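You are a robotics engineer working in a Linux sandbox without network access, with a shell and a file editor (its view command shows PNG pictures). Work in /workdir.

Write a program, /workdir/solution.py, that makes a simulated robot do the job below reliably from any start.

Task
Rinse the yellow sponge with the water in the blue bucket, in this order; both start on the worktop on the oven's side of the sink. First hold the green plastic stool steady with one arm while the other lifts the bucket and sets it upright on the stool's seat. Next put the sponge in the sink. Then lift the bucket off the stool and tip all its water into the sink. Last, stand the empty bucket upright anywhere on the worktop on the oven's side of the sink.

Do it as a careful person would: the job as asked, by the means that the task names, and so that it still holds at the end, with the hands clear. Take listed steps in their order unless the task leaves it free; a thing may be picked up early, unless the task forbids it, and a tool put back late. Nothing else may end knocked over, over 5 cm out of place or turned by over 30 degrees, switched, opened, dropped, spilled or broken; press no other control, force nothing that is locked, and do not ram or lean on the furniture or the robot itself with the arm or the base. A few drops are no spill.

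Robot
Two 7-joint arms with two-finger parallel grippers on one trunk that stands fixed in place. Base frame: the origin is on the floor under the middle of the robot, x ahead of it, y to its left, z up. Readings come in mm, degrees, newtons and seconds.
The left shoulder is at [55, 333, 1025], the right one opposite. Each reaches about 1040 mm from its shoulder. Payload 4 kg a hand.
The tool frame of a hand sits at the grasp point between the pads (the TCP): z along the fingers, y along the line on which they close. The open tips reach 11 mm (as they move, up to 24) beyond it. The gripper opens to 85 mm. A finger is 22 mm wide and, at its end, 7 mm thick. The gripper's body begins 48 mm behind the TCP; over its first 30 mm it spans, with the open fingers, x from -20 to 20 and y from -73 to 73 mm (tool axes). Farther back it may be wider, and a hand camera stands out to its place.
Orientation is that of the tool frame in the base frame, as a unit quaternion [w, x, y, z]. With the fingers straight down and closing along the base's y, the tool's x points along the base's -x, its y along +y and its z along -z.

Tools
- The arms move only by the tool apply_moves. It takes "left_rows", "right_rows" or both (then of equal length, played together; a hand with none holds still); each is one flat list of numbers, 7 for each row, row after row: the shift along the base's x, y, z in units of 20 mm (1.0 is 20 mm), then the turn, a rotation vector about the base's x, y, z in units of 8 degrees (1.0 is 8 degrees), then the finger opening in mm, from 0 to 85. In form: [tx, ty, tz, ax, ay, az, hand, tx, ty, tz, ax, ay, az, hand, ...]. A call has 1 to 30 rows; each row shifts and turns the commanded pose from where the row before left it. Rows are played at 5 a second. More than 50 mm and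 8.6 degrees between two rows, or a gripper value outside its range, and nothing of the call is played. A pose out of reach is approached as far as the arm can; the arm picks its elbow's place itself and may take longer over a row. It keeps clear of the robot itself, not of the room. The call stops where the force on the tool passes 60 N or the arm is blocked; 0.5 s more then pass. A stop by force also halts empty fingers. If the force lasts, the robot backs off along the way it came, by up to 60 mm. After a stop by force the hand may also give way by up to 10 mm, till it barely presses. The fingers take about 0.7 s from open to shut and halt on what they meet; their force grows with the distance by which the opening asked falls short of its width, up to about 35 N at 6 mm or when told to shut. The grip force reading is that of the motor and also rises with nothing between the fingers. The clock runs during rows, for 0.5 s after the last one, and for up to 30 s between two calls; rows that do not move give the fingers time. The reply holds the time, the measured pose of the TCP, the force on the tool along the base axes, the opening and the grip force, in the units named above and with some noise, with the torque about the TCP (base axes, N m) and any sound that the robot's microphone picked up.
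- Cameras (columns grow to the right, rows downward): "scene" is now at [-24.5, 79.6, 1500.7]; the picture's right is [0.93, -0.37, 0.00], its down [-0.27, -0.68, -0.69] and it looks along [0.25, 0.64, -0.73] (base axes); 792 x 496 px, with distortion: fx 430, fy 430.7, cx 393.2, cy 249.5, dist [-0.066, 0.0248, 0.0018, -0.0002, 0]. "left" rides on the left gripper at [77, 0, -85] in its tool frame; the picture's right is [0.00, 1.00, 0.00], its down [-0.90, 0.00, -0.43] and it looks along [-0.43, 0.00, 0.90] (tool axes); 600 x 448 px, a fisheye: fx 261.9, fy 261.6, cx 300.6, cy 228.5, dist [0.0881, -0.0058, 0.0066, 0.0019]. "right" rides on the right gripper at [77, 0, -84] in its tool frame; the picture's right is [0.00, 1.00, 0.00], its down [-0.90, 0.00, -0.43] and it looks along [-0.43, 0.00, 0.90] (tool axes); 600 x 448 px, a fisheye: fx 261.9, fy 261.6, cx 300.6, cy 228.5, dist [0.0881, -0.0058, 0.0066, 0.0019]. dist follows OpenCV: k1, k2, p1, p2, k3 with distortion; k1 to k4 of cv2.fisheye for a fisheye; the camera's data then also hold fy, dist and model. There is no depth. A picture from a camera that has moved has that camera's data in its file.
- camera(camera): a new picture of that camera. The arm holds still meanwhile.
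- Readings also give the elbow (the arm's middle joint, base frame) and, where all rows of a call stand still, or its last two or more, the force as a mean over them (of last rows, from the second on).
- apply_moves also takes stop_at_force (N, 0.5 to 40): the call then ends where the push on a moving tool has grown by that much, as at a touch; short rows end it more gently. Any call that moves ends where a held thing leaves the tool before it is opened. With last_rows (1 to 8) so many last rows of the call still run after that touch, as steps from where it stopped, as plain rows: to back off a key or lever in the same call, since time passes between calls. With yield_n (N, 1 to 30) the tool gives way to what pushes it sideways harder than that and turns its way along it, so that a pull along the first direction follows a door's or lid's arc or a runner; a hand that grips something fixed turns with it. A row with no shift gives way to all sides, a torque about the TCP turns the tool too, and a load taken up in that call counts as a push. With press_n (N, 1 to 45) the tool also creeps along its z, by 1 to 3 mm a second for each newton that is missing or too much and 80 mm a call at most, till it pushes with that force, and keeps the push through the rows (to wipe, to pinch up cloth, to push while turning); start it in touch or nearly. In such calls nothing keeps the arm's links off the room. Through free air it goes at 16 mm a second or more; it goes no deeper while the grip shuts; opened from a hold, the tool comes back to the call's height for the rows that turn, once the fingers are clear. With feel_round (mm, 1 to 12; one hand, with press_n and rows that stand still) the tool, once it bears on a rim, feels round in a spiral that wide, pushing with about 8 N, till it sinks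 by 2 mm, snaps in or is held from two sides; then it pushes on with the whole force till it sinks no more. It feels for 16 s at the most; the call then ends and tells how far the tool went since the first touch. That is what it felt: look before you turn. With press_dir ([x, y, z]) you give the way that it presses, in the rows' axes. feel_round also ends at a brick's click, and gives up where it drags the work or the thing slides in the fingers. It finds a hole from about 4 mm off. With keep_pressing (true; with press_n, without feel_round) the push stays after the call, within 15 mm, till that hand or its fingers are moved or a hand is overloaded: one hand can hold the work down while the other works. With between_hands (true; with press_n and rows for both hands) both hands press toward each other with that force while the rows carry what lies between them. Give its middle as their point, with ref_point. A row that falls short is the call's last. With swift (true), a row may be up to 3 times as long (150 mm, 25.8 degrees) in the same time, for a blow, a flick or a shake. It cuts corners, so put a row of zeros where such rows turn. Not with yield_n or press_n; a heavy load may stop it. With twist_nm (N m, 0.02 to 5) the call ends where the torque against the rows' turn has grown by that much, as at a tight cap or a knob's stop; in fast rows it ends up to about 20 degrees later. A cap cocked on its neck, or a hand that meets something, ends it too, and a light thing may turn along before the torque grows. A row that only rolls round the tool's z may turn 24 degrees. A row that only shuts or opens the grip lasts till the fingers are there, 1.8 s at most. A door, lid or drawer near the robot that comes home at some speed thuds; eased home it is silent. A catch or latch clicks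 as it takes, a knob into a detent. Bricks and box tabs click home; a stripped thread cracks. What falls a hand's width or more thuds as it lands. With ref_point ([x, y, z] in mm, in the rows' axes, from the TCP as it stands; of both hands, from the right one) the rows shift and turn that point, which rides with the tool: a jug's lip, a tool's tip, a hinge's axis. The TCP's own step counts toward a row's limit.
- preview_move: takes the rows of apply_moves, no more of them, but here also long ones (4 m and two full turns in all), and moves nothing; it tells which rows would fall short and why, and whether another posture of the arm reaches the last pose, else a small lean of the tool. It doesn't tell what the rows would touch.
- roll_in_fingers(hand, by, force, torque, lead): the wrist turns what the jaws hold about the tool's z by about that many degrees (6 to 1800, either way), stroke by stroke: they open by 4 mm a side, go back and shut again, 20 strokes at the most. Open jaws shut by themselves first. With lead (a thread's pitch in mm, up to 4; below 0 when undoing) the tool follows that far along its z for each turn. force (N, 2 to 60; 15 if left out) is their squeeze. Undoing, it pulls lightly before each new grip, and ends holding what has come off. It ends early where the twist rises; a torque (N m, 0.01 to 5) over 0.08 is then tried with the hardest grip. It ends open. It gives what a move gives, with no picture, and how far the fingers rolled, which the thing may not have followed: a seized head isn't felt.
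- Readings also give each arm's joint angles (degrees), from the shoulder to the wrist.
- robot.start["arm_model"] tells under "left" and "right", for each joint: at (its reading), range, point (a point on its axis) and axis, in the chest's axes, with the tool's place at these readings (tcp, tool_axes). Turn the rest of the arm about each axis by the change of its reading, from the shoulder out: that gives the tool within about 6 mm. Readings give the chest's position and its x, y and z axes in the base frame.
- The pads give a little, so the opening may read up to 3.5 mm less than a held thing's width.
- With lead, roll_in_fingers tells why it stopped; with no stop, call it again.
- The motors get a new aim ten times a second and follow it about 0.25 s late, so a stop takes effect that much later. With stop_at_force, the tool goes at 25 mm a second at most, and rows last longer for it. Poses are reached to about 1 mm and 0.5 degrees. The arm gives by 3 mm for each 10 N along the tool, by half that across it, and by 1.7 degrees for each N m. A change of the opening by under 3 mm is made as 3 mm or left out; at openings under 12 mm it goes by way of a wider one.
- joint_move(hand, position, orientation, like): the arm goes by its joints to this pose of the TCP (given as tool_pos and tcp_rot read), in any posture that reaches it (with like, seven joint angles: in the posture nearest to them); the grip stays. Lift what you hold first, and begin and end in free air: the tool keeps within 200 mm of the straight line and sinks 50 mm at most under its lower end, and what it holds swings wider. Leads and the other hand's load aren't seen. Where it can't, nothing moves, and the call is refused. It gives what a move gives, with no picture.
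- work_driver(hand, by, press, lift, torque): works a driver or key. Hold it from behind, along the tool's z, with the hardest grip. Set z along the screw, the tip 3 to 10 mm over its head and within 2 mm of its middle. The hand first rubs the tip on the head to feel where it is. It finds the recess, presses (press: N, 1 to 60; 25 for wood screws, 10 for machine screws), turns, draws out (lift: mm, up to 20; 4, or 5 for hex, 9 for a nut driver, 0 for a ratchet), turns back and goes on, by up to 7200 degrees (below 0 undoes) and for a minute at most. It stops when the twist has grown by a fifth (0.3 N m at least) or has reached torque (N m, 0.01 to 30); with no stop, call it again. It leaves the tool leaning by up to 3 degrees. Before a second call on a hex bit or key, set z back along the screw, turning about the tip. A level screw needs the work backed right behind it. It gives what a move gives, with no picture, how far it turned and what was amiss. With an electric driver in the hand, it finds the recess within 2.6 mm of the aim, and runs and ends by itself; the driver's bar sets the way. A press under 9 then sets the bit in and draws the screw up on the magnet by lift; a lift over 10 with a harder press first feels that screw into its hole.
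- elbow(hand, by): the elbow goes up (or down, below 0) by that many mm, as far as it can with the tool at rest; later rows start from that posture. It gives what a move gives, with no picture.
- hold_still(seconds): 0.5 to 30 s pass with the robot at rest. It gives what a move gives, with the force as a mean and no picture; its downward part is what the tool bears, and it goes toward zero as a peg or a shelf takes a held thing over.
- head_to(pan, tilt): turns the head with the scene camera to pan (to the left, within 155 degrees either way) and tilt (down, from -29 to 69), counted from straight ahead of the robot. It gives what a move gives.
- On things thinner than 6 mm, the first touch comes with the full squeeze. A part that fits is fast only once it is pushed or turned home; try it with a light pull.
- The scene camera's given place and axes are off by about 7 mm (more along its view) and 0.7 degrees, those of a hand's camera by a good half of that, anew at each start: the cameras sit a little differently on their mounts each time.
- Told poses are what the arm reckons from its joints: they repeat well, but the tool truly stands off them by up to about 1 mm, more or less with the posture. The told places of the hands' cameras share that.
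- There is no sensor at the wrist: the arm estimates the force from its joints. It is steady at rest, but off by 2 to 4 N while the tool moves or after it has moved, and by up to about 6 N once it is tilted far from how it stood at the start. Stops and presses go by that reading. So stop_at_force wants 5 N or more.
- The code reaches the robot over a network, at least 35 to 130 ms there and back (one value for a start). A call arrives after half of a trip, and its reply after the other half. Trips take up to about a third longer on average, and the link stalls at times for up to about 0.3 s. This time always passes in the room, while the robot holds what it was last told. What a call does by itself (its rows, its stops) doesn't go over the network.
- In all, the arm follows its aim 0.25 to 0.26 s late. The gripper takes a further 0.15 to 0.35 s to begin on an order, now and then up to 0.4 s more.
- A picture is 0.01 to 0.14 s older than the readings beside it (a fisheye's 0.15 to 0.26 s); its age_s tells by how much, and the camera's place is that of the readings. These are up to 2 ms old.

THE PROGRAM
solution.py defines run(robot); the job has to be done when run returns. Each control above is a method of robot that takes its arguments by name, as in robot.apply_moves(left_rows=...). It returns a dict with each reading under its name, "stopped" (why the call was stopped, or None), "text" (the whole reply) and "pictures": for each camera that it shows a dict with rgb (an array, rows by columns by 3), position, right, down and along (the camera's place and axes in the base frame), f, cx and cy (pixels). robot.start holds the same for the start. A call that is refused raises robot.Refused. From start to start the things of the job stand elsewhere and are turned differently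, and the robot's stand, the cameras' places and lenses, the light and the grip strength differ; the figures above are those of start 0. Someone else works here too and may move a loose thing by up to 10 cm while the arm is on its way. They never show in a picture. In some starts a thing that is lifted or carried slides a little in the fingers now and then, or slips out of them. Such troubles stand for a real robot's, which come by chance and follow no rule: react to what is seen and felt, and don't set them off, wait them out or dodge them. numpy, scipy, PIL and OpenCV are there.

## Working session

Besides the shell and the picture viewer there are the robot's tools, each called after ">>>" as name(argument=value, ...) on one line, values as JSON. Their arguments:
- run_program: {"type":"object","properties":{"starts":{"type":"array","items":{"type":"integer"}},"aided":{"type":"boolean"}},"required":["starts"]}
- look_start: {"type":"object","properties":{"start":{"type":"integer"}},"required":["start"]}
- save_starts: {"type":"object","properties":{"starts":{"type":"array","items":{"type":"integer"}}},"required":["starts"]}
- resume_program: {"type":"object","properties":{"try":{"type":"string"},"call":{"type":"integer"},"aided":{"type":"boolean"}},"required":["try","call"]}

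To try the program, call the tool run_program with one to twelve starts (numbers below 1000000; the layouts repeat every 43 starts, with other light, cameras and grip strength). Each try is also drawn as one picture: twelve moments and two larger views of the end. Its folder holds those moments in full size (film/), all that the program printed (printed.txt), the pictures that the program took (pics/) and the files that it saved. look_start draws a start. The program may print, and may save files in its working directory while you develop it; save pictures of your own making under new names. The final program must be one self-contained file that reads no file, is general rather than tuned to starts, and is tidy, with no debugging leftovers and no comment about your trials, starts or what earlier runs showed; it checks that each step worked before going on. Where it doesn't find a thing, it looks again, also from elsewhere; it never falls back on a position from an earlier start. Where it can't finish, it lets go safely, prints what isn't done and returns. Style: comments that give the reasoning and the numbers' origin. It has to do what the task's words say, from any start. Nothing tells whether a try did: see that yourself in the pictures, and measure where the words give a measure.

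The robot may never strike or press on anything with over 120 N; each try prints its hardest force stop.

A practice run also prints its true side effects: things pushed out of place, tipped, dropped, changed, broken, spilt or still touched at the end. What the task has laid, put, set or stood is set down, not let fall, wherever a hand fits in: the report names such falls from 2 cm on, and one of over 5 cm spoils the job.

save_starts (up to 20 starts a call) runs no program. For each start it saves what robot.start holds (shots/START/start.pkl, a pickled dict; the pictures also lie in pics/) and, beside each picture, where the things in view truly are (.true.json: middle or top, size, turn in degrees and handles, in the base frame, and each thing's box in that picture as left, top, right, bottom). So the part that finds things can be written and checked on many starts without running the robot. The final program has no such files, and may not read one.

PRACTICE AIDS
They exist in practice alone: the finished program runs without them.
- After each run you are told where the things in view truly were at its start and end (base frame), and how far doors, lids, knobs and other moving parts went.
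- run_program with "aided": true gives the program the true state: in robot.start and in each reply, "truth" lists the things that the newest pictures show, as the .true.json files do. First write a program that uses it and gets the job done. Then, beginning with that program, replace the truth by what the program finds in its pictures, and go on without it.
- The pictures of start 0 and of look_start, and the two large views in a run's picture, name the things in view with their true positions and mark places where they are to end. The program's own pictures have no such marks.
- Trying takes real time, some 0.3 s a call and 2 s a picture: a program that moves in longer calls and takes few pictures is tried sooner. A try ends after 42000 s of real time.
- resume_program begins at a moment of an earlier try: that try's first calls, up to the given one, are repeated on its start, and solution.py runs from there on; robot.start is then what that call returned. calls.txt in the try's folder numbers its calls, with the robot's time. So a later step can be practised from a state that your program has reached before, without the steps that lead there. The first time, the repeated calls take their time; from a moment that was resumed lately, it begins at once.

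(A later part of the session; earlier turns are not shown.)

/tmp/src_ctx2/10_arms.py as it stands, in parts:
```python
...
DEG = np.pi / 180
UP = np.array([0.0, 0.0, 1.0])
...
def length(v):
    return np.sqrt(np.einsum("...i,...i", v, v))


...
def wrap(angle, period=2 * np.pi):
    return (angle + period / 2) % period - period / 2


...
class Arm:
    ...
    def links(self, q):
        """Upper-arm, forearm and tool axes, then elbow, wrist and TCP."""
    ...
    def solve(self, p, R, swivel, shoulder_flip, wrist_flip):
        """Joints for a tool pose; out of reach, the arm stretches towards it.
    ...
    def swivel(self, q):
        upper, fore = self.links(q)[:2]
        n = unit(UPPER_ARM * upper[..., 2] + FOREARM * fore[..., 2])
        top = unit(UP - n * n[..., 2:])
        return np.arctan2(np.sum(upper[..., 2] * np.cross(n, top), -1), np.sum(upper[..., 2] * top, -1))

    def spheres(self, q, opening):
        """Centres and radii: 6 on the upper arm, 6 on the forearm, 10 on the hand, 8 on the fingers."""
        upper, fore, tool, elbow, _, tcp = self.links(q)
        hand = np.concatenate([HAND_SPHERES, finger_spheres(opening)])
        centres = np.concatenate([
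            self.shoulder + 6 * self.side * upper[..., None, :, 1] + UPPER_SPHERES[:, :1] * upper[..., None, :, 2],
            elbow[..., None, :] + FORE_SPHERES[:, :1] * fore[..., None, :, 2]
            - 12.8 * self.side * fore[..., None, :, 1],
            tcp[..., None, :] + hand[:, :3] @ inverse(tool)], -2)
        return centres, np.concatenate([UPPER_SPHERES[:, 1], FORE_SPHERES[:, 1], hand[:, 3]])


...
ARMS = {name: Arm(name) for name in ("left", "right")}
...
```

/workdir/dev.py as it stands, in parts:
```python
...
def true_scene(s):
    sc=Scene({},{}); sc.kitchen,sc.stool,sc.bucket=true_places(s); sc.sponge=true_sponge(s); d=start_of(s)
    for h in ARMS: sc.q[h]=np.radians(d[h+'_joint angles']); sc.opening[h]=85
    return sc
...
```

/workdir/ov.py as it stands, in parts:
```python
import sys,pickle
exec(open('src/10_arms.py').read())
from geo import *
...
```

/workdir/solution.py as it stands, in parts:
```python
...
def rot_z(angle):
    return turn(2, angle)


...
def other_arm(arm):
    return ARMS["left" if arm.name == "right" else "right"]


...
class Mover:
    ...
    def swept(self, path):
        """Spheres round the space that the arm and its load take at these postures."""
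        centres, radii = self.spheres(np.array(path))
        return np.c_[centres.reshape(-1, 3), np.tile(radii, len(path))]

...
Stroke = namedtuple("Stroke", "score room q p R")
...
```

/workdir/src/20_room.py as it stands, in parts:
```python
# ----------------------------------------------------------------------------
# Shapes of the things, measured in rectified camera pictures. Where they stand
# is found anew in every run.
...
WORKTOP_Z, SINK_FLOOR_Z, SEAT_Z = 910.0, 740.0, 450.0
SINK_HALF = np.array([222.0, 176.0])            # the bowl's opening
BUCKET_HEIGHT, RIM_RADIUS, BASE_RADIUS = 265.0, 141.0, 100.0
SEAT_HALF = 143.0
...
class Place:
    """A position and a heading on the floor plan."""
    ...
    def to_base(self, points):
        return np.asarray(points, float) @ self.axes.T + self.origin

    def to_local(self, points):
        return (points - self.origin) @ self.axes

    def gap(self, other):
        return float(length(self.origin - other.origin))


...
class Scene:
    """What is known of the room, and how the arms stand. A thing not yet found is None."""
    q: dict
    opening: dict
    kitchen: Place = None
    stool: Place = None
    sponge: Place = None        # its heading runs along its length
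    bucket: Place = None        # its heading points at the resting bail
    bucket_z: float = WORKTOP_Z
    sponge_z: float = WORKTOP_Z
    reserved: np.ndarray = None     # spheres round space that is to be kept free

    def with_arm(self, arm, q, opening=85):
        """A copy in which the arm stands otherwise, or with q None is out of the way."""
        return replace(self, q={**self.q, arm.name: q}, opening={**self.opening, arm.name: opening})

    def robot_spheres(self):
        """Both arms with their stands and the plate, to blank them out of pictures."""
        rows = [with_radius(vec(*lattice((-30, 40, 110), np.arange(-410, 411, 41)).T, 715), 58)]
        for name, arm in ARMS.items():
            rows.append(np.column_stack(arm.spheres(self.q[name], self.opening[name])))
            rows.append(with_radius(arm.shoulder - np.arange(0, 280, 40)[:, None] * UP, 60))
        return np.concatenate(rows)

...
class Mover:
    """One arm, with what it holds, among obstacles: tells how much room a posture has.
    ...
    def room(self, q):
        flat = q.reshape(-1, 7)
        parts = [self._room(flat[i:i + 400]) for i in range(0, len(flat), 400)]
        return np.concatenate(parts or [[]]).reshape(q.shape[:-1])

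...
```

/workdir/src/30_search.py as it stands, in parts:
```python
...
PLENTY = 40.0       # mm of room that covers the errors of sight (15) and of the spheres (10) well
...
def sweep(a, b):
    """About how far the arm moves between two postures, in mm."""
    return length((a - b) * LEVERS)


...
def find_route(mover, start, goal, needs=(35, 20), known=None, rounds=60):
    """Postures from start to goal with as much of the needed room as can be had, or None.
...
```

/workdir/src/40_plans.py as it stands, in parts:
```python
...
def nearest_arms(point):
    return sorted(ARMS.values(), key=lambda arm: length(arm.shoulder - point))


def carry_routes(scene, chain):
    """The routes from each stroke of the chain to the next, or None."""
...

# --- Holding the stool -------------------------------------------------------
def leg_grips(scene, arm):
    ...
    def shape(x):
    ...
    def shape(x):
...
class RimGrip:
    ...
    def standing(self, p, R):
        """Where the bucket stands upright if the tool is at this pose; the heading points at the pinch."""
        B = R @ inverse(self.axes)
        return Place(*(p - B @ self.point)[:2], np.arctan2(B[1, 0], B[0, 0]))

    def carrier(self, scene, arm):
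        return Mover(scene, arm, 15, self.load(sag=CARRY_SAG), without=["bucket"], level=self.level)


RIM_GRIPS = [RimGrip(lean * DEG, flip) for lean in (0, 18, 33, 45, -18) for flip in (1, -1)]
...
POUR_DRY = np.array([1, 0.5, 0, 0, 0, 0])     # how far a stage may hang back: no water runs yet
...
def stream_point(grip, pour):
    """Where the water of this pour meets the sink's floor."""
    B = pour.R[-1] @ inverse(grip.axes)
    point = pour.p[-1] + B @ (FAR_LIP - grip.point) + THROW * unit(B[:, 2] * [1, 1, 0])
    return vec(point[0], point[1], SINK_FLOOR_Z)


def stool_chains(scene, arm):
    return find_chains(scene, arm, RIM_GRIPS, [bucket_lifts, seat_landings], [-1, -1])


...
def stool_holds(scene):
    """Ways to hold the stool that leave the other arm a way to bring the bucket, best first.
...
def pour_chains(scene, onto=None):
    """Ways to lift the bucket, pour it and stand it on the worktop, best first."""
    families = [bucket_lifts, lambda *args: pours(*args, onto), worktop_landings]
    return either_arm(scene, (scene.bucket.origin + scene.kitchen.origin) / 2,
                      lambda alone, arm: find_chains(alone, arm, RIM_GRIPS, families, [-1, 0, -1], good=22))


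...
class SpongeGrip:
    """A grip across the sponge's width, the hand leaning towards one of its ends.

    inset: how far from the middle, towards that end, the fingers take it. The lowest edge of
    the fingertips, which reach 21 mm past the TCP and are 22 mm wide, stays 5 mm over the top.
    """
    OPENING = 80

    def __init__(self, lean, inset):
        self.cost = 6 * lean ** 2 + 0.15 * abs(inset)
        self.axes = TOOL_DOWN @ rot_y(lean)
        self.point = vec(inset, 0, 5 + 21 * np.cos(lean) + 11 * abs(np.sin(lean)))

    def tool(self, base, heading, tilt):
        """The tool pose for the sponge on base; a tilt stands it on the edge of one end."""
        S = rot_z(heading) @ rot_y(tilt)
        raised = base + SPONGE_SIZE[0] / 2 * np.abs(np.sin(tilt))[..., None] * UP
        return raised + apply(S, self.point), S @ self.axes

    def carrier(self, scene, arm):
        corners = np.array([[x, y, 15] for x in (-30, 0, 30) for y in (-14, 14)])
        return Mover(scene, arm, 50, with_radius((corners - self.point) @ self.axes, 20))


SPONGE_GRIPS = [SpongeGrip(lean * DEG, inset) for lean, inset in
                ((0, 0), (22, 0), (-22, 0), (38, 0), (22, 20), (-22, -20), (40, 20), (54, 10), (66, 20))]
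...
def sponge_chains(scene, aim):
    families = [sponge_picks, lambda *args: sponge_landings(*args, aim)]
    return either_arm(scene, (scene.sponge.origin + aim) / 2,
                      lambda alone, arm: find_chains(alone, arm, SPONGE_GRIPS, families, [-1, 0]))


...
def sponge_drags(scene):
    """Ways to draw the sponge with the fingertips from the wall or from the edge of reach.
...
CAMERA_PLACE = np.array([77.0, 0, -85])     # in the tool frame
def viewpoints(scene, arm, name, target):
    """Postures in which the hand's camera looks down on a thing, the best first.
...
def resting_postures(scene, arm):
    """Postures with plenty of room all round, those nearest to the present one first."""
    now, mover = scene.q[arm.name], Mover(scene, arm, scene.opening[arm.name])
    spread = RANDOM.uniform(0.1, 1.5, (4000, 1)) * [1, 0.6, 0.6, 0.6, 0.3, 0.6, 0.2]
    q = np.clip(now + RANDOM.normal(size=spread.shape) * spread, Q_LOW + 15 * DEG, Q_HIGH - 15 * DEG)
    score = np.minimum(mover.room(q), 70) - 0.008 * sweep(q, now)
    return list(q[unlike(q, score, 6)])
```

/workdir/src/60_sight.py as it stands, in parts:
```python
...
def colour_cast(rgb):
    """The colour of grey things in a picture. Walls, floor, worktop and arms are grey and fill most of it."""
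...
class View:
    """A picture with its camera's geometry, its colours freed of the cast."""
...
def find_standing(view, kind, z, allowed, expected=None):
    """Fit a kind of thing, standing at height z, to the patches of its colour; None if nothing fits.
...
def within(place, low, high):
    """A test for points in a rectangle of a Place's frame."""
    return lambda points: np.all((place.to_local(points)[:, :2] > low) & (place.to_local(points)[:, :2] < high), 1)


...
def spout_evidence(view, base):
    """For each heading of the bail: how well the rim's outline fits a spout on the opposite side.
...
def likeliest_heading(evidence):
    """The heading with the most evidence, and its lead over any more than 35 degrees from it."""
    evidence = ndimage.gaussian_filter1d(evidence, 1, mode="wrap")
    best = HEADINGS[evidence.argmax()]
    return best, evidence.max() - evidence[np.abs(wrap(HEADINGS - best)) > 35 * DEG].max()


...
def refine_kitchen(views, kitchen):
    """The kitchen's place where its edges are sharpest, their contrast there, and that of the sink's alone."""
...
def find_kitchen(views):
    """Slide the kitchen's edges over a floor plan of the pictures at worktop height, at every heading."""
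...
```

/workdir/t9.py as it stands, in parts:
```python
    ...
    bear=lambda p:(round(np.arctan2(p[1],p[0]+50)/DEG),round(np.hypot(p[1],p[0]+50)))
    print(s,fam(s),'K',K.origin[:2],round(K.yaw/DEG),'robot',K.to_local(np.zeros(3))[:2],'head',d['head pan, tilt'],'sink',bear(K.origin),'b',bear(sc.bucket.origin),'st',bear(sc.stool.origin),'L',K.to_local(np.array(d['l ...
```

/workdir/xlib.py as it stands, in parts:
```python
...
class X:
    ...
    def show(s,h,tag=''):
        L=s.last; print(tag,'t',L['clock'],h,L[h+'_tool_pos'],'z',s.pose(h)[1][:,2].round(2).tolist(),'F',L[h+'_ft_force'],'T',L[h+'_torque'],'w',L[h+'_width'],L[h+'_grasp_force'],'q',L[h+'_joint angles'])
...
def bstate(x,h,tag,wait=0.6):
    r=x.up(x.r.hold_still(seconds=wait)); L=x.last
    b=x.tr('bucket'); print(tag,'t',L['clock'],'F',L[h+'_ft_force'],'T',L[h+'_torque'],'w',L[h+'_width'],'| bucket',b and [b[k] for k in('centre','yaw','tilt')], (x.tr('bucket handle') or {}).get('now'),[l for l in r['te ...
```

```bash
cd /workdir && python3 - <<'E'
from dev import *
print([tuple(int(v) for v in true_scene(s).kitchen.to_local(true_scene(s).stool.origin)[:2]) for s in range(43)])
p='src/10_arms.py'; s=open(p).read()
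s=s.replace('''    def spheres(self, q, opening):
        """Centres and radii: 6''','''    def like(self, q, p, R):
        """Joints for this tool pose in the same kind of posture as q."""
        return self.solve(p, R, self.swivel(q), np.where(q[..., 1] < 0, -1, 1), np.where(q[..., 5] < 0, -1, 1))

    def spheres(self, q, opening):
        """Centres and radii: 6''')
open(p,'w').write(s)
E
cat > src/50_body.py <<'E'


# ----------------------------------------------------------------------------
# Moving the robot.
# ----------------------------------------------------------------------------
class Hitch(Exception):
    """A step did not work."""


class Body:
    """The robot's controls in terms of poses and postures; keeps the scene's arms up to date."""

    def __init__(self, robot):
        self.robot, self.readings = robot, {}
        self.scene = Scene({}, {name: 85 for name in ARMS})
        self._note(robot.start)

    def _note(self, reply):
        self.readings.update(reply)
        for name in ARMS:
            self.scene.q[name] = np.array(self.readings[name + "_joint angles"]) * DEG
        return reply

    def call(self, control, **arguments):
        return self._note(getattr(self.robot, control)(**arguments))

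    def pose(self, arm):
        w, x, y, z = self.readings[arm.name + "_tcp_rot"]
        return np.array(self.readings[arm.name + "_tool_pos"]), Rotation.from_quat([x, y, z, w]).as_matrix()

    def width(self, arm):
        return self.readings[arm.name + "_width"]

    def weight(self, arm, seconds=0.6):
        """What the hand bears, in N; below zero if it presses down."""
        return -self.call("hold_still", seconds=seconds)[arm.name + "_ft_force"][2]

    def rows(self, arm, rows, **options):
        flat = [float(value) for row in rows for value in (*row, self.scene.opening[arm.name])]
        return self.call("apply_moves", **{arm.name + "_rows": flat}, **options)

    def grip(self, arm, opening):
        """Open or shut the jaws; gives the width at which they come to rest."""
        if opening != self.scene.opening[arm.name]:
            self.scene.opening[arm.name] = opening
            self.rows(arm, np.zeros((3, 6)))
        return self.width(arm)

    # --- Straight moves ---
    def glide(self, arm, positions, axes, pace=1.0, guard=None):
        """Straight lines through tool poses, at pace times 75 mm or 15 degrees a second.

        Tells whether the way was free; a push that grows by guard newtons ends it.
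        """
        p, R = self.pose(arm)
        rows, options = [], {"stop_at_force": guard} if guard else {}
        for next_p, next_R in zip(positions, axes):
            step = np.r_[(next_p - p) / 20, Rotation.from_matrix(next_R @ R.T).as_rotvec() / (8 * DEG)]
            count = int(max(length(step[:3]) / 0.75, length(step[3:]) / 0.375) / pace) + 1
            rows += [step / count] * count
            p, R = next_p, next_R
        return not any(self.rows(arm, rows[k:k + 30], **options)["stopped"] for k in range(0, len(rows), 30))

    def is_at(self, arm, p, R):
        """Within what the arm gives under the bucket or in a firm touch."""
        now_p, now_R = self.pose(arm)
        return length(now_p - p) < 9 and Rotation.from_matrix(now_R @ R.T).magnitude() < 5 * DEG

    def reach(self, arm, stroke, stage, shift=0.0, **options):
        """Glide to a stage of a stroke; tells whether the way was free.

        The robot picks the elbow's place itself and may run into a joint's end. Then the arm
        goes the rest of the way by its joints, in the planned posture.
        """
        p, R = stroke.p[stage] + shift, stroke.R[stage]
        for _ in range(2):
            if not self.glide(arm, [p], [R], **options):
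                return False
            if self.is_at(arm, p, R):
                return True
        q = arm.like(stroke.q[stage], p, R)
        if sweep(q, self.scene.q[arm.name]) < 900:
            self._joint_move(arm, q)
        if not self.is_at(arm, p, R):
            raise Hitch(f"the {arm.name} arm fell short")
        return True

    # --- Moves by the joints ---
    def follow(self, arm, path):
        """Go through postures by the joints; tells whether the arm kept to them."""
        return all(self._joint_move(arm, q) for start, goal in zip(path, path[1:])
                   for q in self._legs(arm, start, goal))

    def _legs(self, arm, start, goal):
        """Cut a way where joint_move would leave it: that allows 200 mm of bulge and 50 of sag."""
        way = arm.pose(np.linspace(start, goal, 15))[0]
        bulge = length(way - np.linspace(way[0], way[-1], 15)).max()
        if bulge < 140 and way[:, 2].min() > min(way[0, 2], way[-1, 2]) - 30:
            return [goal]
        middle = (start + goal) / 2
        return self._legs(arm, start, middle) + self._legs(arm, middle, goal)

    def _joint_move(self, arm, q):
        if sweep(self.scene.q[arm.name], q) < 5:
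            return True
        p, R = arm.pose(q)
        try:
            free = not self.call("joint_move", hand=arm.name, position=p.tolist(), like=(q / DEG).tolist(),
                                 orientation=np.roll(Rotation.from_matrix(R).as_quat(), 1).tolist())["stopped"]
        except self.robot.Refused:      # its own planner found no way, so the tool is led along this one
            free = self.glide(arm, *arm.pose(np.linspace(self.scene.q[arm.name], q, 8)[1:]))
        if not free:
            raise Hitch(f"the {arm.name} arm was stopped on its way")
        elbows = arm.links(np.array([self.scene.q[arm.name], q]))[3]
        return length(elbows[0] - elbows[1]) < 30 and sweep(self.scene.q[arm.name], q) < 400

    def travel(self, mover, goal, known=None):
        """Find a route to the posture and take it, anew if the arm strays; tells whether it arrived."""
        for _ in range(3):
            path = find_route(mover, self.scene.q[mover.arm.name], goal, (35, 25, 16, 8), known)
            if path is None:
                return False
            if self.follow(mover.arm, path):
                return True
            known = None
        return False

    def travel_empty(self, arm, goal):
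        return self.travel(Mover(self.scene, arm, self.scene.opening[arm.name]), goal)

    def make_way(self, arm, reserved=None):
        """Take an empty arm well clear of everything, and of the reserved spheres."""
        scene = replace(self.scene, reserved=reserved)
        if Mover(scene, arm, scene.opening[arm.name]).room(scene.q[arm.name]) < PLENTY + 5:
            any(self.travel_empty(arm, q) for q in resting_postures(scene, arm))

    def face(self, point):
        """Turn the head to a point; its camera sits about 1500 mm up, on the mast."""
        x, y, z = point - np.array([-50, 0, 1500])
        pan, tilt = np.arctan2(y, x) / DEG, np.arctan2(-z, np.hypot(x, y)) / DEG
        self.call("head_to", pan=float(np.clip(pan, -150, 150)), tilt=float(np.clip(tilt, -25, 68)))
E
cat > src/65_eyes.py <<'E'


# --- Keeping track of the things -------------------------------------------------
class Eyes:
    """Takes pictures and writes what they show into the scene."""

    def __init__(self, body):
        self.body, self.scene = body, body.scene
        pictures = body.robot.start["pictures"]
        self.casts = {camera: colour_cast(picture["rgb"]) for camera, picture in pictures.items()}
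        self.views = [self._view(camera, picture) for camera, picture in pictures.items()]

    def _view(self, camera, picture):
        return View(picture, self.casts[camera], self.scene.robot_spheres())

    def take(self, camera):
        self.body.call("hold_still", seconds=0.5)       # a picture is up to 0.26 s older than its place
        return self._view(camera, self.body.call("camera", camera=camera)["pictures"][camera])

    def survey(self):
        """Find the kitchen, turning the head further round if need be, and what else those pictures show."""
        pan = self.body.readings["head pan, tilt"][0]
        for further in (50, -50, 100, -100, None):
            kitchen, contrast, sink_contrast = find_kitchen(self.views)
            if contrast > 0.27 and sink_contrast > 0.15:        # the true place gives 0.3 and 0.2 or more
                break
            if further is None:
                raise Hitch("the sink was not found")
            self.body.call("head_to", pan=float(np.clip(pan + further, -150, 150)), tilt=42)
            self.views.append(self.take("scene"))
        self.scene.kitchen = kitchen
        for name in ("bucket", "stool"):
            self.sight(name, self.views) or self.scan(name)

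    def sharpen_kitchen(self, view):
        """The hands' cameras are nearer and better placed than the head's, so they have the last word."""
        self.views.append(view)
        kitchen, _, sink_contrast = refine_kitchen([v for v in self.views if v.on_hand], self.scene.kitchen)
        if sink_contrast > 0.2 and kitchen.gap(self.scene.kitchen) < 40:
            self.scene.kitchen = kitchen

    def grounds(self, name):
        """Where a thing can stand, as (height, test for places, points to look at); its last known ground first."""
        kitchen, stool = self.scene.kitchen, self.scene.stool
        if name == "stool":
            return [(0.0, lambda points: (length(points[:, :2]) < 1200) & (kitchen.to_local(points)[:, 1] < -300),
                     kitchen.to_base([[-300, -560, 0], [150, -560, 0], [-750, -650, 0]]))]
        grounds = [(WORKTOP_Z, within(kitchen, (-900, -350), (-230, 320)), kitchen.to_base([[-480, 30, 0]]))]
        if name == "sponge":
            grounds.append((SINK_FLOOR_Z, within(kitchen, -SINK_HALF, SINK_HALF), [kitchen.origin]))
        elif stool:
            grounds.append((SEAT_Z, within(stool, -2 * SEAT_HALF, 2 * SEAT_HALF), [stool.origin]))
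        return sorted(grounds, key=lambda ground: ground[0] != self.scene.height(name))

    def targets(self, name):
        """Points at the height of the thing's top: where it was last seen, then where else it may be."""
        top, known = KINDS[name].shape.height, getattr(self.scene, name)
        others = [point + (z + top) * UP for z, _, points in self.grounds(name) for point in points]
        return ([known.origin + (self.scene.height(name) + top) * UP] if known else []) + others

    def sight(self, name, views):
        """Note a thing's place from the nearest view that surely shows it; tells whether there was one."""
        kind, known = KINDS[name], getattr(self.scene, name)
        for z, allowed, _ in self.grounds(name):
            fits = [find_standing(view, kind, z, allowed, known) for view in views]
            fits = [fit for fit in fits if fit and fit.stray < 0.15
                    and fit.seen > kind.sure_edge and fit.firmness > 0.08 * kind.sure_edge]
            if fits:
                place = min(fits, key=lambda fit: length(fit.view.position - fit.place.origin - z * UP)).place
                self.scene.put(name, like_turned(place, known, kind.period), z)
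                return True
        return False

    def scan(self, name):
        """Look for a thing with the head."""
        for target in self.targets(name):
            self.body.face(target)
            if self.sight(name, [self.take("scene")]):
                return True
        return False

    def look_closely(self, name, target, earlier):
        """A picture of the target from above by either hand, from another side than the earlier ones."""
        for arm in nearest_arms(target):
            for q in viewpoints(self.scene, arm, name, target)[:6]:
                p, R = arm.pose(q)
                if all(length(p + R @ CAMERA_PLACE - view.position) > 120 for view in earlier) \
                        and self.body.travel_empty(arm, q):
                    return self.take(arm.name)
        return None

    def measure(self, name):
        """Find a thing and measure its place from close by; of the bucket, also the way its bail lies."""
        views, misses, evidence = [], 0, np.zeros(len(HEADINGS))
        if getattr(self.scene, name) is None:
            self.scan(name)
        while misses < 4 and len(views) < 7:
            targets = self.targets(name)
            target = targets[max(misses - 1, 0) % len(targets)]
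            view = self.look_closely(name, target, views)
            views += [view] if view else []
            if not (view and self.sight(name, [view])):
                misses += 1
                self.scan(name)
                continue
            if name != "stool" and self.scene.height(name) == WORKTOP_Z:
                self.sharpen_kitchen(view)
            found = self.targets(name)[0]
            if length(found - target) > 130:        # it lay at the picture's edge, where the errors are larger
                continue
            if name != "bucket":
                return
            evidence += spout_evidence(view, found - BUCKET_HEIGHT * UP)
            heading, lead = likeliest_heading(evidence)
            self.scene.bucket = Place(*found[:2], heading)
            if lead > 2.5 or len(views) >= 3:       # a spout in plain view leads by 3 to 6
                return
        raise Hitch(f"the {name} was not found")

    def recheck(self, name, arm):
        """The thing's place as the hand sees it just before it takes hold, or None.

        That close only a part of it shows, which is enough to tell whether it has moved.
        """
        kind, known = KINDS[name], getattr(self.scene, name)
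        z, allowed, _ = self.grounds(name)[0]
        fit = find_standing(self.take(arm.name), kind, z, allowed, known)
        if fit is None or fit.seen < 0.4 * kind.sure_edge or fit.stray > 0.3:
            return None
        return like_turned(fit.place, known, kind.period)

    def yellow_share(self, arm):
        """How much of the hand's picture the sponge fills."""
        view = self.take(arm.name)
        return np.mean(KINDS["sponge"].colour(view) > 0)


def like_turned(place, known, period):
    """Of the headings in which a thing looks the same, take that nearest to the known one."""
    if known is None:
        return place
    return Place(*place.origin[:2], known.yaw + (wrap(place.yaw - known.yaw, period) if period else 0))
E
python3 - <<'E'
p='/workdir/src/20_room.py'; s=open(p).read()
s=s.replace('''    def with_arm(self, arm, q, opening=85):''','''    def height(self, name):
        """Of what the thing stands on."""
        return getattr(self, name + "_z")

    def put(self, name, place, z):
        setattr(self, name, place)
        setattr(self, name + "_z", z)

    def with_arm(self, arm, q, opening=85):''')
s=s.replace('''    bucket_z: float = WORKTOP_Z
    sponge_z: float = WORKTOP_Z
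''','''    stool_z: float = 0.0
    sponge_z: float = WORKTOP_Z
    bucket_z: float = WORKTOP_Z
''')
open(p,'w').write(s)
E
```

```text
[(-67, -630), (-420, -529), (-9, -603), (-93, -538), (-173, -580), (-385, -468), (-238, -601), (-278, -724), (-387, -509), (-9, -670), (-73, -514), (-330, -662), (-280, -584), (-348, -588), (-290, -685), (-302, -703), (-32, -642), (-238, -626), (-72, -632), (-182, -631), (-24, -680), (-450, -587), (-195, -551), (-67, -644), (-175, -565), (-159, -764), (-138, -669), (-342, -523), (-16, -577), (-351, -716), (-95, -515), (-443, -647), (-64, -473), (-196, -712), (-107, -755), (-91, -615), (-17, -536), (-426, -508), (-3, -600), (-275, -666), (-163, -498), (-253, -516), (-178, -487)]
```

```bash
cd /workdir && wc -l src/*.py && tail -5 src/65_eyes.py && grep -n "def height\|def put\|stool_z" src/20_room.py && grep -n "def like" src/10_arms.py
```

```text
  198 src/10_arms.py
  234 src/20_room.py
  167 src/30_search.py
  401 src/40_plans.py
  141 src/50_body.py
  338 src/60_sight.py
  142 src/65_eyes.py
 1621 total
def like_turned(place, known, period):
    """Of the headings in which a thing looks the same, take that nearest to the known one."""
    if known is None:
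        return place
    return Place(*place.origin[:2], known.yaw + (wrap(place.yaw - known.yaw, period) if period else 0))
133:    stool_z: float = 0.0
138:    def height(self, name):
142:    def put(self, name, place, z):
174:    def like(self, q, p, R):
```

```bash
cd /workdir && cat > src/70_job.py <<'E'


# ----------------------------------------------------------------------------
# The job. Every step begins by looking, so that it can be tried again from
# whatever state a hitch has left.
# ----------------------------------------------------------------------------
def best_of(options, what):
    if not options:
        raise Hitch(f"no way was found to {what}")
    return options[0]


class Job:
    TRIES = 5
    GUARD = 14      # N: well over the 6 N by which the force estimate may stray
    NUDGE = 25      # mm by which a stroke may be shifted without planning anew; it has up to 40 of room

    def __init__(self, robot):
        self.body = Body(robot)
        self.scene, self.eyes = self.body.scene, Eyes(self.body)
        self.ways_out = {}      # for an arm at a thing: its stroke, the stages that lead away, the opening
        self.carried = None     # the arm and the grip that hold the bucket
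        self.doubted = set()    # things that did not show at the last moment, and were measured again
        self.poured = False

    def work(self):
        steps = [("find the sink", self.eyes.survey),
                 ("set the bucket on the held stool", self.bucket_to_stool),
                 ("put the sponge in the sink", self.sponge_to_sink),
                 ("tip the water into the sink and stand the bucket on the worktop", self.empty_bucket)]
        for index, (_, step) in enumerate(steps):
            if not self.persist(step):
                print("Not done: " + "; ".join(text for text, _ in steps[index:]) + ".")
                return
        print("Done.")

    def persist(self, step):
        """Try a step till it works, with the hands free after each try; tells whether it did."""
        for _ in range(self.TRIES):
            try:
                step()
                return True
            except (Hitch, self.body.robot.Refused) as hitch:
                print(f"Hitch: {hitch}.")
            try:
                self.let_go()
            except (Hitch, self.body.robot.Refused) as hitch:
                print(f"Letting go is not safe: {hitch}.")
                break
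        return False

    # --- Going to things and leaving them ---
    def approach(self, arm, stroke, name, opening):
        """Go to the start of a stroke and look again; gives the stroke fitted to where the thing is now."""
        self.body.grip(arm, opening)
        if not self.body.travel_empty(arm, stroke.q[0]):
            raise Hitch(f"no route leads to the {name}")
        before, now = getattr(self.scene, name), self.eyes.recheck(name, arm)
        if now is None and name not in self.doubted:
            self.doubted.add(name)
            raise Hitch(f"the {name} does not show where it was")
        if now is not None:
            p, turned = now.to_base(before.to_local(stroke.p)), now.yaw - before.yaw
            if length(p[1] - stroke.p[1]) > self.NUDGE or abs(turned) > 12 * DEG:
                self.scene.put(name, now, self.scene.height(name))
                raise Hitch(f"the {name} is not where it was")
            stroke = stroke._replace(p=p, R=rot_z(turned) @ stroke.R)
            if not self.body.reach(arm, stroke, 0):
                raise Hitch(f"the hand met something before the {name}")
        self.ways_out[arm] = stroke, [0], opening
        return stroke

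    def withdraw(self, arm):
        stroke, stages, opening = self.ways_out.pop(arm)
        self.body.grip(arm, opening)
        for stage in stages:
            self.body.reach(arm, stroke, stage)
        self.body.grip(arm, 85)

    def let_go(self):
        """Stand the bucket down if it is still in the hand, then take both hands away."""
        if self.carried and self.holds_bucket():
            self.stand_bucket_somewhere()
        for arm in list(self.ways_out)[::-1]:
            self.withdraw(arm)
        for arm in ARMS.values():
            self.body.grip(arm, 85)

    # --- The bucket ---
    def holds_bucket(self):
        """The pinched wall reads 6 mm or more. If it has gone, it is taken to stand where it was let fall."""
        arm, grip = self.carried
        self.body.weight(arm)
        if self.body.width(arm) > 2.5:
            return True
        p, R = self.body.pose(arm)
        self.carried, self.scene.bucket = None, grip.standing(p, R)
        self.ways_out[arm] = Stroke(0, 0, [self.scene.q[arm.name]], [p + 30 * UP], [R]), [], 85
        return False

    def lift_bucket(self, chain):
        arm, body = chain.arm, self.body
        stroke = self.approach(arm, chain.strokes[0], "bucket", 60)
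        if not body.reach(arm, stroke, 1, guard=self.GUARD):
            raise Hitch("the fingers met the bucket's rim")
        if not 2.5 < body.grip(arm, 0) < 30:        # wall alone 6 to 14 mm, with the bail's wire up to 25
            raise Hitch("the jaws are not on the bucket's wall")
        del self.ways_out[arm]
        self.carried = arm, chain.grip
        free = all(body.reach(arm, stroke, stage) for stage in (2, 3, 4))
        if not (self.holds_bucket() and free):
            raise Hitch("the bucket did not come up")

    def set_bucket_down(self, stroke, z, route=None):
        """Put the far edge of its foot down and roll it upright, by feel: it may have slid in the jaws."""
        (arm, grip), body = self.carried, self.body
        if not body.travel(grip.carrier(self.scene, arm), stroke.q[-1], route):
            raise Hitch("no route leads to the bucket's place")
        if not self.holds_bucket():
            raise Hitch("the bucket slipped out")
        body.reach(arm, stroke, 3, -12 * UP, guard=7)
        extra = np.clip(body.pose(arm)[0][2] - stroke.p[3][2], 0, 35)
        for stage in (2, 1):
            while not body.reach(arm, stroke, stage, extra * UP, guard=18):
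                extra += 6
                if extra > 70:
                    raise Hitch("the bucket jams as it is rolled upright")
        for _ in range(5):      # till the hand sinks no more: then the whole foot bears
            height = body.pose(arm)[0][2]
            if body.reach(arm, stroke, 1, -8 * UP, guard=10) or height - body.pose(arm)[0][2] < 3:
                break
        self.carried = None
        self.scene.put("bucket", grip.standing(*body.pose(arm)), z)
        self.ways_out[arm] = stroke, [0], 60
        self.withdraw(arm)

    def stand_bucket_somewhere(self):
        """On the worktop if the arm can get there as it holds the bucket, else on the stool."""
        arm, grip = self.carried
        now = self.scene.q[arm.name]
        for family, z in ((worktop_landings, WORKTOP_Z), (seat_landings, SEAT_Z)):
            for stroke in sorted(family(self.scene, arm, grip, np.sign(now[5])),
                                 key=lambda stroke: 0.01 * sweep(stroke.q[-1], now) - stroke.score)[:4]:
                route = find_route(grip.carrier(self.scene, arm), now, stroke.q[-1])
                if route:
                    return self.set_bucket_down(stroke, z, route)
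        raise Hitch("no place for the bucket is within reach")

    def confirm_bucket(self, z, where):
        self.eyes.measure("bucket")
        if self.scene.bucket_z != z:
            raise Hitch(f"the bucket does not stand on the {where}")

    # --- First: hold the stool, and set the bucket on it ---
    def hold_stool(self, hold):
        arm, body = hold.arm, self.body
        body.make_way(other_arm(arm), Mover(self.scene, arm, 85).swept(hold.stroke.q))
        stroke = self.approach(arm, hold.stroke, "stool", 0 if hold.pressing else 85)
        if hold.pressing:
            if body.reach(arm, stroke, -1, guard=8) and body.reach(arm, stroke, -1, -20 * UP, guard=8):
                raise Hitch("the fingertips did not meet the seat")
            body.rows(arm, np.zeros((10, 6)), press_n=12, press_dir=[0, 0, -1], keep_pressing=True)
            if body.weight(arm) > -6:
                raise Hitch("the fingertips do not bear on the seat")
        elif not (body.reach(arm, stroke, -1, guard=self.GUARD) and 35 < body.grip(arm, 0) < 62):
            raise Hitch("the jaws are not on the stool's leg")      # which is 51 mm wide there

    def bucket_to_stool(self):
        self.eyes.measure("bucket")
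        if self.scene.bucket_z == SEAT_Z:
            return
        self.eyes.measure("stool")
        hold = best_of(stool_holds(self.scene), "hold the stool and bring the bucket")
        self.hold_stool(hold)
        chain, routes = routed(self.scene, [hold.chain]) or best_of(
            [routed(self.scene, stool_chains(self.scene, hold.chain.arm))], "bring the bucket")
        self.lift_bucket(chain)
        self.set_bucket_down(chain.strokes[1], SEAT_Z, routes[0])
        self.withdraw(hold.arm)
        self.confirm_bucket(SEAT_Z, "stool")

    # --- Next: the sponge ---
    def drag_sponge(self):
        drag = best_of(sponge_drags(self.scene), "reach the sponge")
        arm, body = drag.arm, self.body
        body.make_way(other_arm(arm), Mover(self.scene, arm, 85).swept(drag.stroke.q))
        stroke = self.approach(arm, drag.stroke, "sponge", 0)
        body.reach(arm, stroke, 1, guard=self.GUARD)
        body.reach(arm, stroke, 1, -8 * UP, guard=6)        # a dent gives the fingertips a purchase
        self.ways_out[arm] = stroke, [3], 0
        body.reach(arm, stroke, 2, (body.pose(arm)[0][2] - stroke.p[1][2]) * UP, guard=20)
        self.withdraw(arm)
        self.eyes.measure("sponge")

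    def sponge_to_sink(self):
        scene, body = self.scene, self.body
        self.eyes.measure("sponge")
        if scene.sponge_z == SINK_FLOOR_Z:
            return
        pour = best_of(pour_chains(scene), "pour")
        aim = stream_point(pour.grip, pour.strokes[1])
        for drags in range(4):
            chains = sponge_chains(scene, aim)
            if (chains and chains[0].score > 5) or drags == 3:
                break
            self.drag_sponge()
        chain, routes = best_of([routed(scene, chains, alone=True)], "carry the sponge")
        arm, grip, landing = chain.arm, chain.grip, chain.strokes[1]
        body.make_way(other_arm(arm), chain_space(scene, chain, routes))
        pick = self.approach(arm, chain.strokes[0], "sponge", grip.OPENING)
        if not body.reach(arm, pick, 1, guard=self.GUARD):
            raise Hitch("the fingers met the sponge's top")
        body.grip(arm, grip.SQUEEZE)
        in_hand = self.eyes.yellow_share(arm)
        body.reach(arm, pick, 2)
        # Left lying, it would shrink to a third in the hand's picture.
        if self.eyes.yellow_share(arm) <= 0.5 * in_hand:
            raise Hitch("the sponge did not come up")
        self.ways_out[arm] = pick, [], grip.OPENING
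        if not body.travel(grip.carrier(scene, arm), landing.q[0], routes[0]):
            body.reach(arm, pick, 1, guard=8)
            raise Hitch("no route leads to the sink")
        self.ways_out[arm] = landing, [1, 0], grip.OPENING
        if body.reach(arm, landing, 1, guard=self.GUARD):
            body.reach(arm, landing, 2, -3 * UP, guard=7)
        self.withdraw(arm)
        scene.put("sponge", Place(*landing.p[2][:2]), SINK_FLOOR_Z)
        self.eyes.measure("sponge")
        if scene.sponge_z != SINK_FLOOR_Z:
            raise Hitch("the sponge is not in the sink")

    # --- Then: tip the water over it, and stand the bucket on the worktop ---
    def pour(self, stroke, route):
        """Tip stage by stage, waiting at each till the bucket gets no lighter."""
        (arm, grip), body = self.carried, self.body
        if not body.travel(grip.carrier(self.scene, arm), stroke.q[0], route):
            raise Hitch("no route leads to the sink")
        if not self.holds_bucket():
            raise Hitch("the bucket slipped out")
        for stage in range(1, len(stroke.q)):
            body.follow(arm, stroke.q[stage - 1:stage + 1])
            weights = [np.inf, body.weight(arm)]
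            while POUR_DRY[stage] == 0 and weights[-2] - weights[-1] > 0.15 and len(weights) < 20:
                weights.append(body.weight(arm, 1.5))
        tipped = body.is_at(arm, stroke.p[-1], stroke.R[-1])
        body.follow(arm, stroke.q[::-1])
        if not (self.holds_bucket() and tipped and body.weight(arm) < 8):       # empty it weighs 4 N
            raise Hitch("the bucket was not emptied")
        self.poured = True

    def empty_bucket(self):
        scene = self.scene
        self.eyes.measure("bucket")
        if not (self.poured and scene.bucket_z == WORKTOP_Z):
            chain, routes = best_of([routed(scene, pour_chains(scene, scene.sponge.origin), alone=True)], "pour")
            self.body.make_way(other_arm(chain.arm), chain_space(scene, chain, routes))
            self.lift_bucket(chain)
            self.pour(chain.strokes[1], routes[0])
            self.set_bucket_down(chain.strokes[2], WORKTOP_Z, routes[1])
            self.confirm_bucket(WORKTOP_Z, "worktop")


def run(robot):
    Job(robot).work()
E
python3 - <<'E'
p='/workdir/src/70_job.py'; s=open(p).read()
s=s.replace('''    if not options:
        raise Hitch(f"no way was found to {what}")
    return options[0]
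''','''    """The first of the options, which come best first."""
    for option in options:
        return option
    raise Hitch(f"no way was found to {what}")
''')
s=s.replace('''        chain, routes = routed(self.scene, [hold.chain]) or best_of(
            [routed(self.scene, stool_chains(self.scene, hold.chain.arm))], "bring the bucket")
''','''        chain, routes = next(routed(self.scene, [hold.chain]), None) or best_of(
            routed(self.scene, stool_chains(self.scene, hold.chain.arm)), "bring the bucket")
''')
s=s.replace('best_of([routed(scene, chains, alone=True)], "carry the sponge")','best_of(routed(scene, chains, alone=True), "carry the sponge")')
s=s.replace('best_of([routed(scene, pour_chains(scene, scene.sponge.origin), alone=True)], "pour")','best_of(routed(scene, pour_chains(scene, scene.sponge.origin), alone=True), "pour")')
open(p,'w').write(s)
p='/workdir/src/40_plans.py'; s=open(p).read()
s=s.replace('''# --- Holding the stool ---''','''def routed(scene, chains, alone=False):
    """Those of the chains that have routes, each with them. alone: the other arm will make way."""
    for chain in chains[:8]:
        routes = carry_routes(scene.with_arm(other_arm(chain.arm), None) if alone else scene, chain)
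        if routes:
            yield chain, routes


def chain_space(scene, chain, routes):
    """Spheres round all the space that the arm and its load will take."""
    postures = [np.linspace(a, b, int(sweep(a, b) / 150) + 2) for route in routes for a, b in zip(route, route[1:])]
    return chain.grip.carrier(scene, chain.arm).swept(np.concatenate(postures + [s.q for s in chain.strokes]))


# --- Holding the stool ---''')
s=s.replace('''    OPENING = 80
''','''    OPENING, SQUEEZE = 80, 44       # the 60 mm sponge gives to 46, at 8 N
''')
open(p,'w').write(s)
E
cat > dbg.py <<'E'


# ---- practice-only logging ----
import time as _time
_T = {}
def _truth(body):
    T = {t["name"]: t for t in body.readings.get("truth") or []}
    _T.update(T); return T
def _fmt(a): return np.round(np.asarray(a, float)).astype(int).tolist()
def _log(body, tag, arm=None):
    r = body.readings; T = _truth(body)
    s = "%6.1f #%d %s" % (r["clock"], getattr(body, "_n", 0), tag)
    if arm: s += " F %s w %.1f q %s" % (r[arm.name + "_ft_force"], r[arm.name + "_width"], _fmt(body.scene.q[arm.name] / DEG))
    if "bucket" in T: s += " | b %s y%d t%d" % (_fmt(T["bucket"]["centre"]), T["bucket"]["yaw"] - 90, T["bucket"]["tilt"])
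    if "plastic stool" in T: s += " st %s %d" % (_fmt(T["plastic stool"]["centre"][:2]), T["plastic stool"]["yaw"])
    if "sponge" in T: s += " sp %s" % _fmt(T["sponge"]["centre"])
    print(s)
def _wrap(owner, name, after):
    f = getattr(owner, name) if not isinstance(owner, dict) else owner[name]
    def g(*a, **k):
        t = _time.process_time(); out = f(*a, **k); after(out, _time.process_time() - t, *a, **k); return out
    owner.__setitem__(name, g) if isinstance(owner, dict) else setattr(owner, name, g)
_call = Body.call
def _dbg_call(self, control, **a):
    self._n = getattr(self, "_n", 0) + 1
    try: r = _call(self, control, **a)
    except Exception as e:
        self._n -= 1; print("      REFUSED", control, str(e)[:150]); raise
    _truth(self)
    odd = [l for l in r["text"].split("\n") if any(w in l for w in ("sound", "hear", "thud", "short", "left the"))]
    if (r["stopped"] and "stop_at_force" not in a) or odd: print("      #%d %s STOPPED %s %s" % (self._n, control, r["stopped"], odd))
    return r
Body.call = _dbg_call
def _err(name, place):
    t = _T.get({"stool": "plastic stool"}.get(name, name))
    if place is None: return "None"
    s = "%s y%d" % (_fmt(place.origin[:2]), place.yaw / DEG)
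    if t:
        s += " err %s" % _fmt(place.origin[:2] - t["centre"][:2])
        if name == "bucket": s += " %d" % (wrap(place.yaw - (t["yaw"] - 90) * DEG) / DEG)
        if name == "stool": s += " %d" % (wrap(place.yaw - t["yaw"] * DEG, np.pi / 2) / DEG)
    return s
def _kit(e):
    k = e.scene.kitchen; t = _T.get("sink bowl inside")
    print("   kitchen", _fmt(k.origin[:2]), round(k.yaw / DEG, 1), t and ("err", _fmt(k.origin[:2] - t["top"][:2])))
_wrap(Eyes, "survey", lambda o, t, e: (_kit(e), print("   bucket", _err("bucket", e.scene.bucket), "stool", _err("stool", e.scene.stool))))
_wrap(Eyes, "sharpen_kitchen", lambda o, t, e, v: _kit(e))
_fs = find_standing
def find_standing(view, kind, z, allowed, expected=None):
    global _last
    _last = f = _fs(view, kind, z, allowed, expected); return f
def _lastfit(): return _last and "seen %d stray %.2f firm %d" % tuple(_last[1:4])
_wrap(Eyes, "sight", lambda o, t, e, n, v: print("   #%d sight" % getattr(e.body, "_n", 0), n, "hand" if v[-1].on_hand else "head", o, _err(n, getattr(e.scene, n)) if o else _err(n, _last and _last.place), e.scene.height(n), _lastfit()))
_wrap(Eyes, "recheck", lambda o, t, e, n, a: print("   #%d recheck" % e.body._n, n, _err(n, o), _lastfit()))
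_wrap(Eyes, "measure", lambda o, t, e, n: _log(e.body, "measured %s %s" % (n, _err(n, getattr(e.scene, n)))))
_wrap(Eyes, "yellow_share", lambda o, t, e, a: _log(e.body, "yellow %.3f" % o, a))
_wrap(globals(), "likeliest_heading", lambda o, t, e: print("   heading %d lead %.1f" % (o[0] / DEG, o[1])))
def _chain(c): return "%s sc %d rooms %s scores %s grip %s" % (c.arm.name, c.score, _fmt([s.room for s in c.strokes]), _fmt([s.score for s in c.strokes]), (RIM_GRIPS if c.grip in RIM_GRIPS else SPONGE_GRIPS).index(c.grip))
_wrap(globals(), "stool_holds", lambda o, t, *a: print("   PLAN hold %.0fs" % t, o and (o[0].arm.name, "press" if o[0].pressing else "leg", round(o[0].stroke.room), _chain(o[0].chain))))
_wrap(globals(), "pour_chains", lambda o, t, *a: print("   PLAN pour %.0fs" % t, o and _chain(o[0])))
_wrap(globals(), "sponge_chains", lambda o, t, *a: print("   PLAN sponge %.0fs" % t, o and _chain(o[0])))
_wrap(globals(), "sponge_drags", lambda o, t, *a: print("   PLAN drag %.0fs" % t, o and (o[0].arm.name, round(o[0].stroke.room), _fmt(o[0].stroke.p[2] - o[0].stroke.p[1]))))
_wrap(globals(), "find_route", lambda o, t, *a, **k: o is None and print("   no route %.0fs" % t))
_wrap(Body, "reach", lambda o, t, b, arm, s, k, shift=0.0, **kw: _log(b, " reach %d %s %s off %s" % (k, kw.get("guard", ""), "free" if o else "TOUCH", _fmt(b.pose(arm)[0] - s.p[k])), arm))
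_wrap(Body, "follow", lambda o, t, b, arm, path: (not o or len(path) == 2 and isinstance(path, np.ndarray)) and _log(b, " follow %s" % ("ok" if o else "STRAYED want %s" % _fmt(path[-1] / DEG)), arm))
_wrap(Body, "weight", lambda o, t, b, arm, *a: _log(b, " weight %.1f" % o, arm))
_grip = Body.grip
def _dbg_grip(self, arm, opening):
    new = opening != self.scene.opening[arm.name]; w = _grip(self, arm, opening)
    if new and opening < 60: _log(self, " grip %d" % opening, arm)
    return w
Body.grip = _dbg_grip
for _n in ("hold_stool", "lift_bucket", "set_bucket_down", "pour", "drag_sponge", "let_go"):
    _wrap(Job, _n, lambda o, t, j, *a, _n=_n: _log(j.body, "== " + _n))
E
cat > build.sh <<'E'
#!/bin/bash
cd /workdir
if [ "$1" = final ]; then cat src/*.py > solution.py; else cat src/*.py dbg.py > solution.py; fi
python3 -c "import ast;ast.parse(open('solution.py').read())" && wc -l solution.py
E
chmod +x build.sh && ./build.sh
```

```text
1974 solution.py
```

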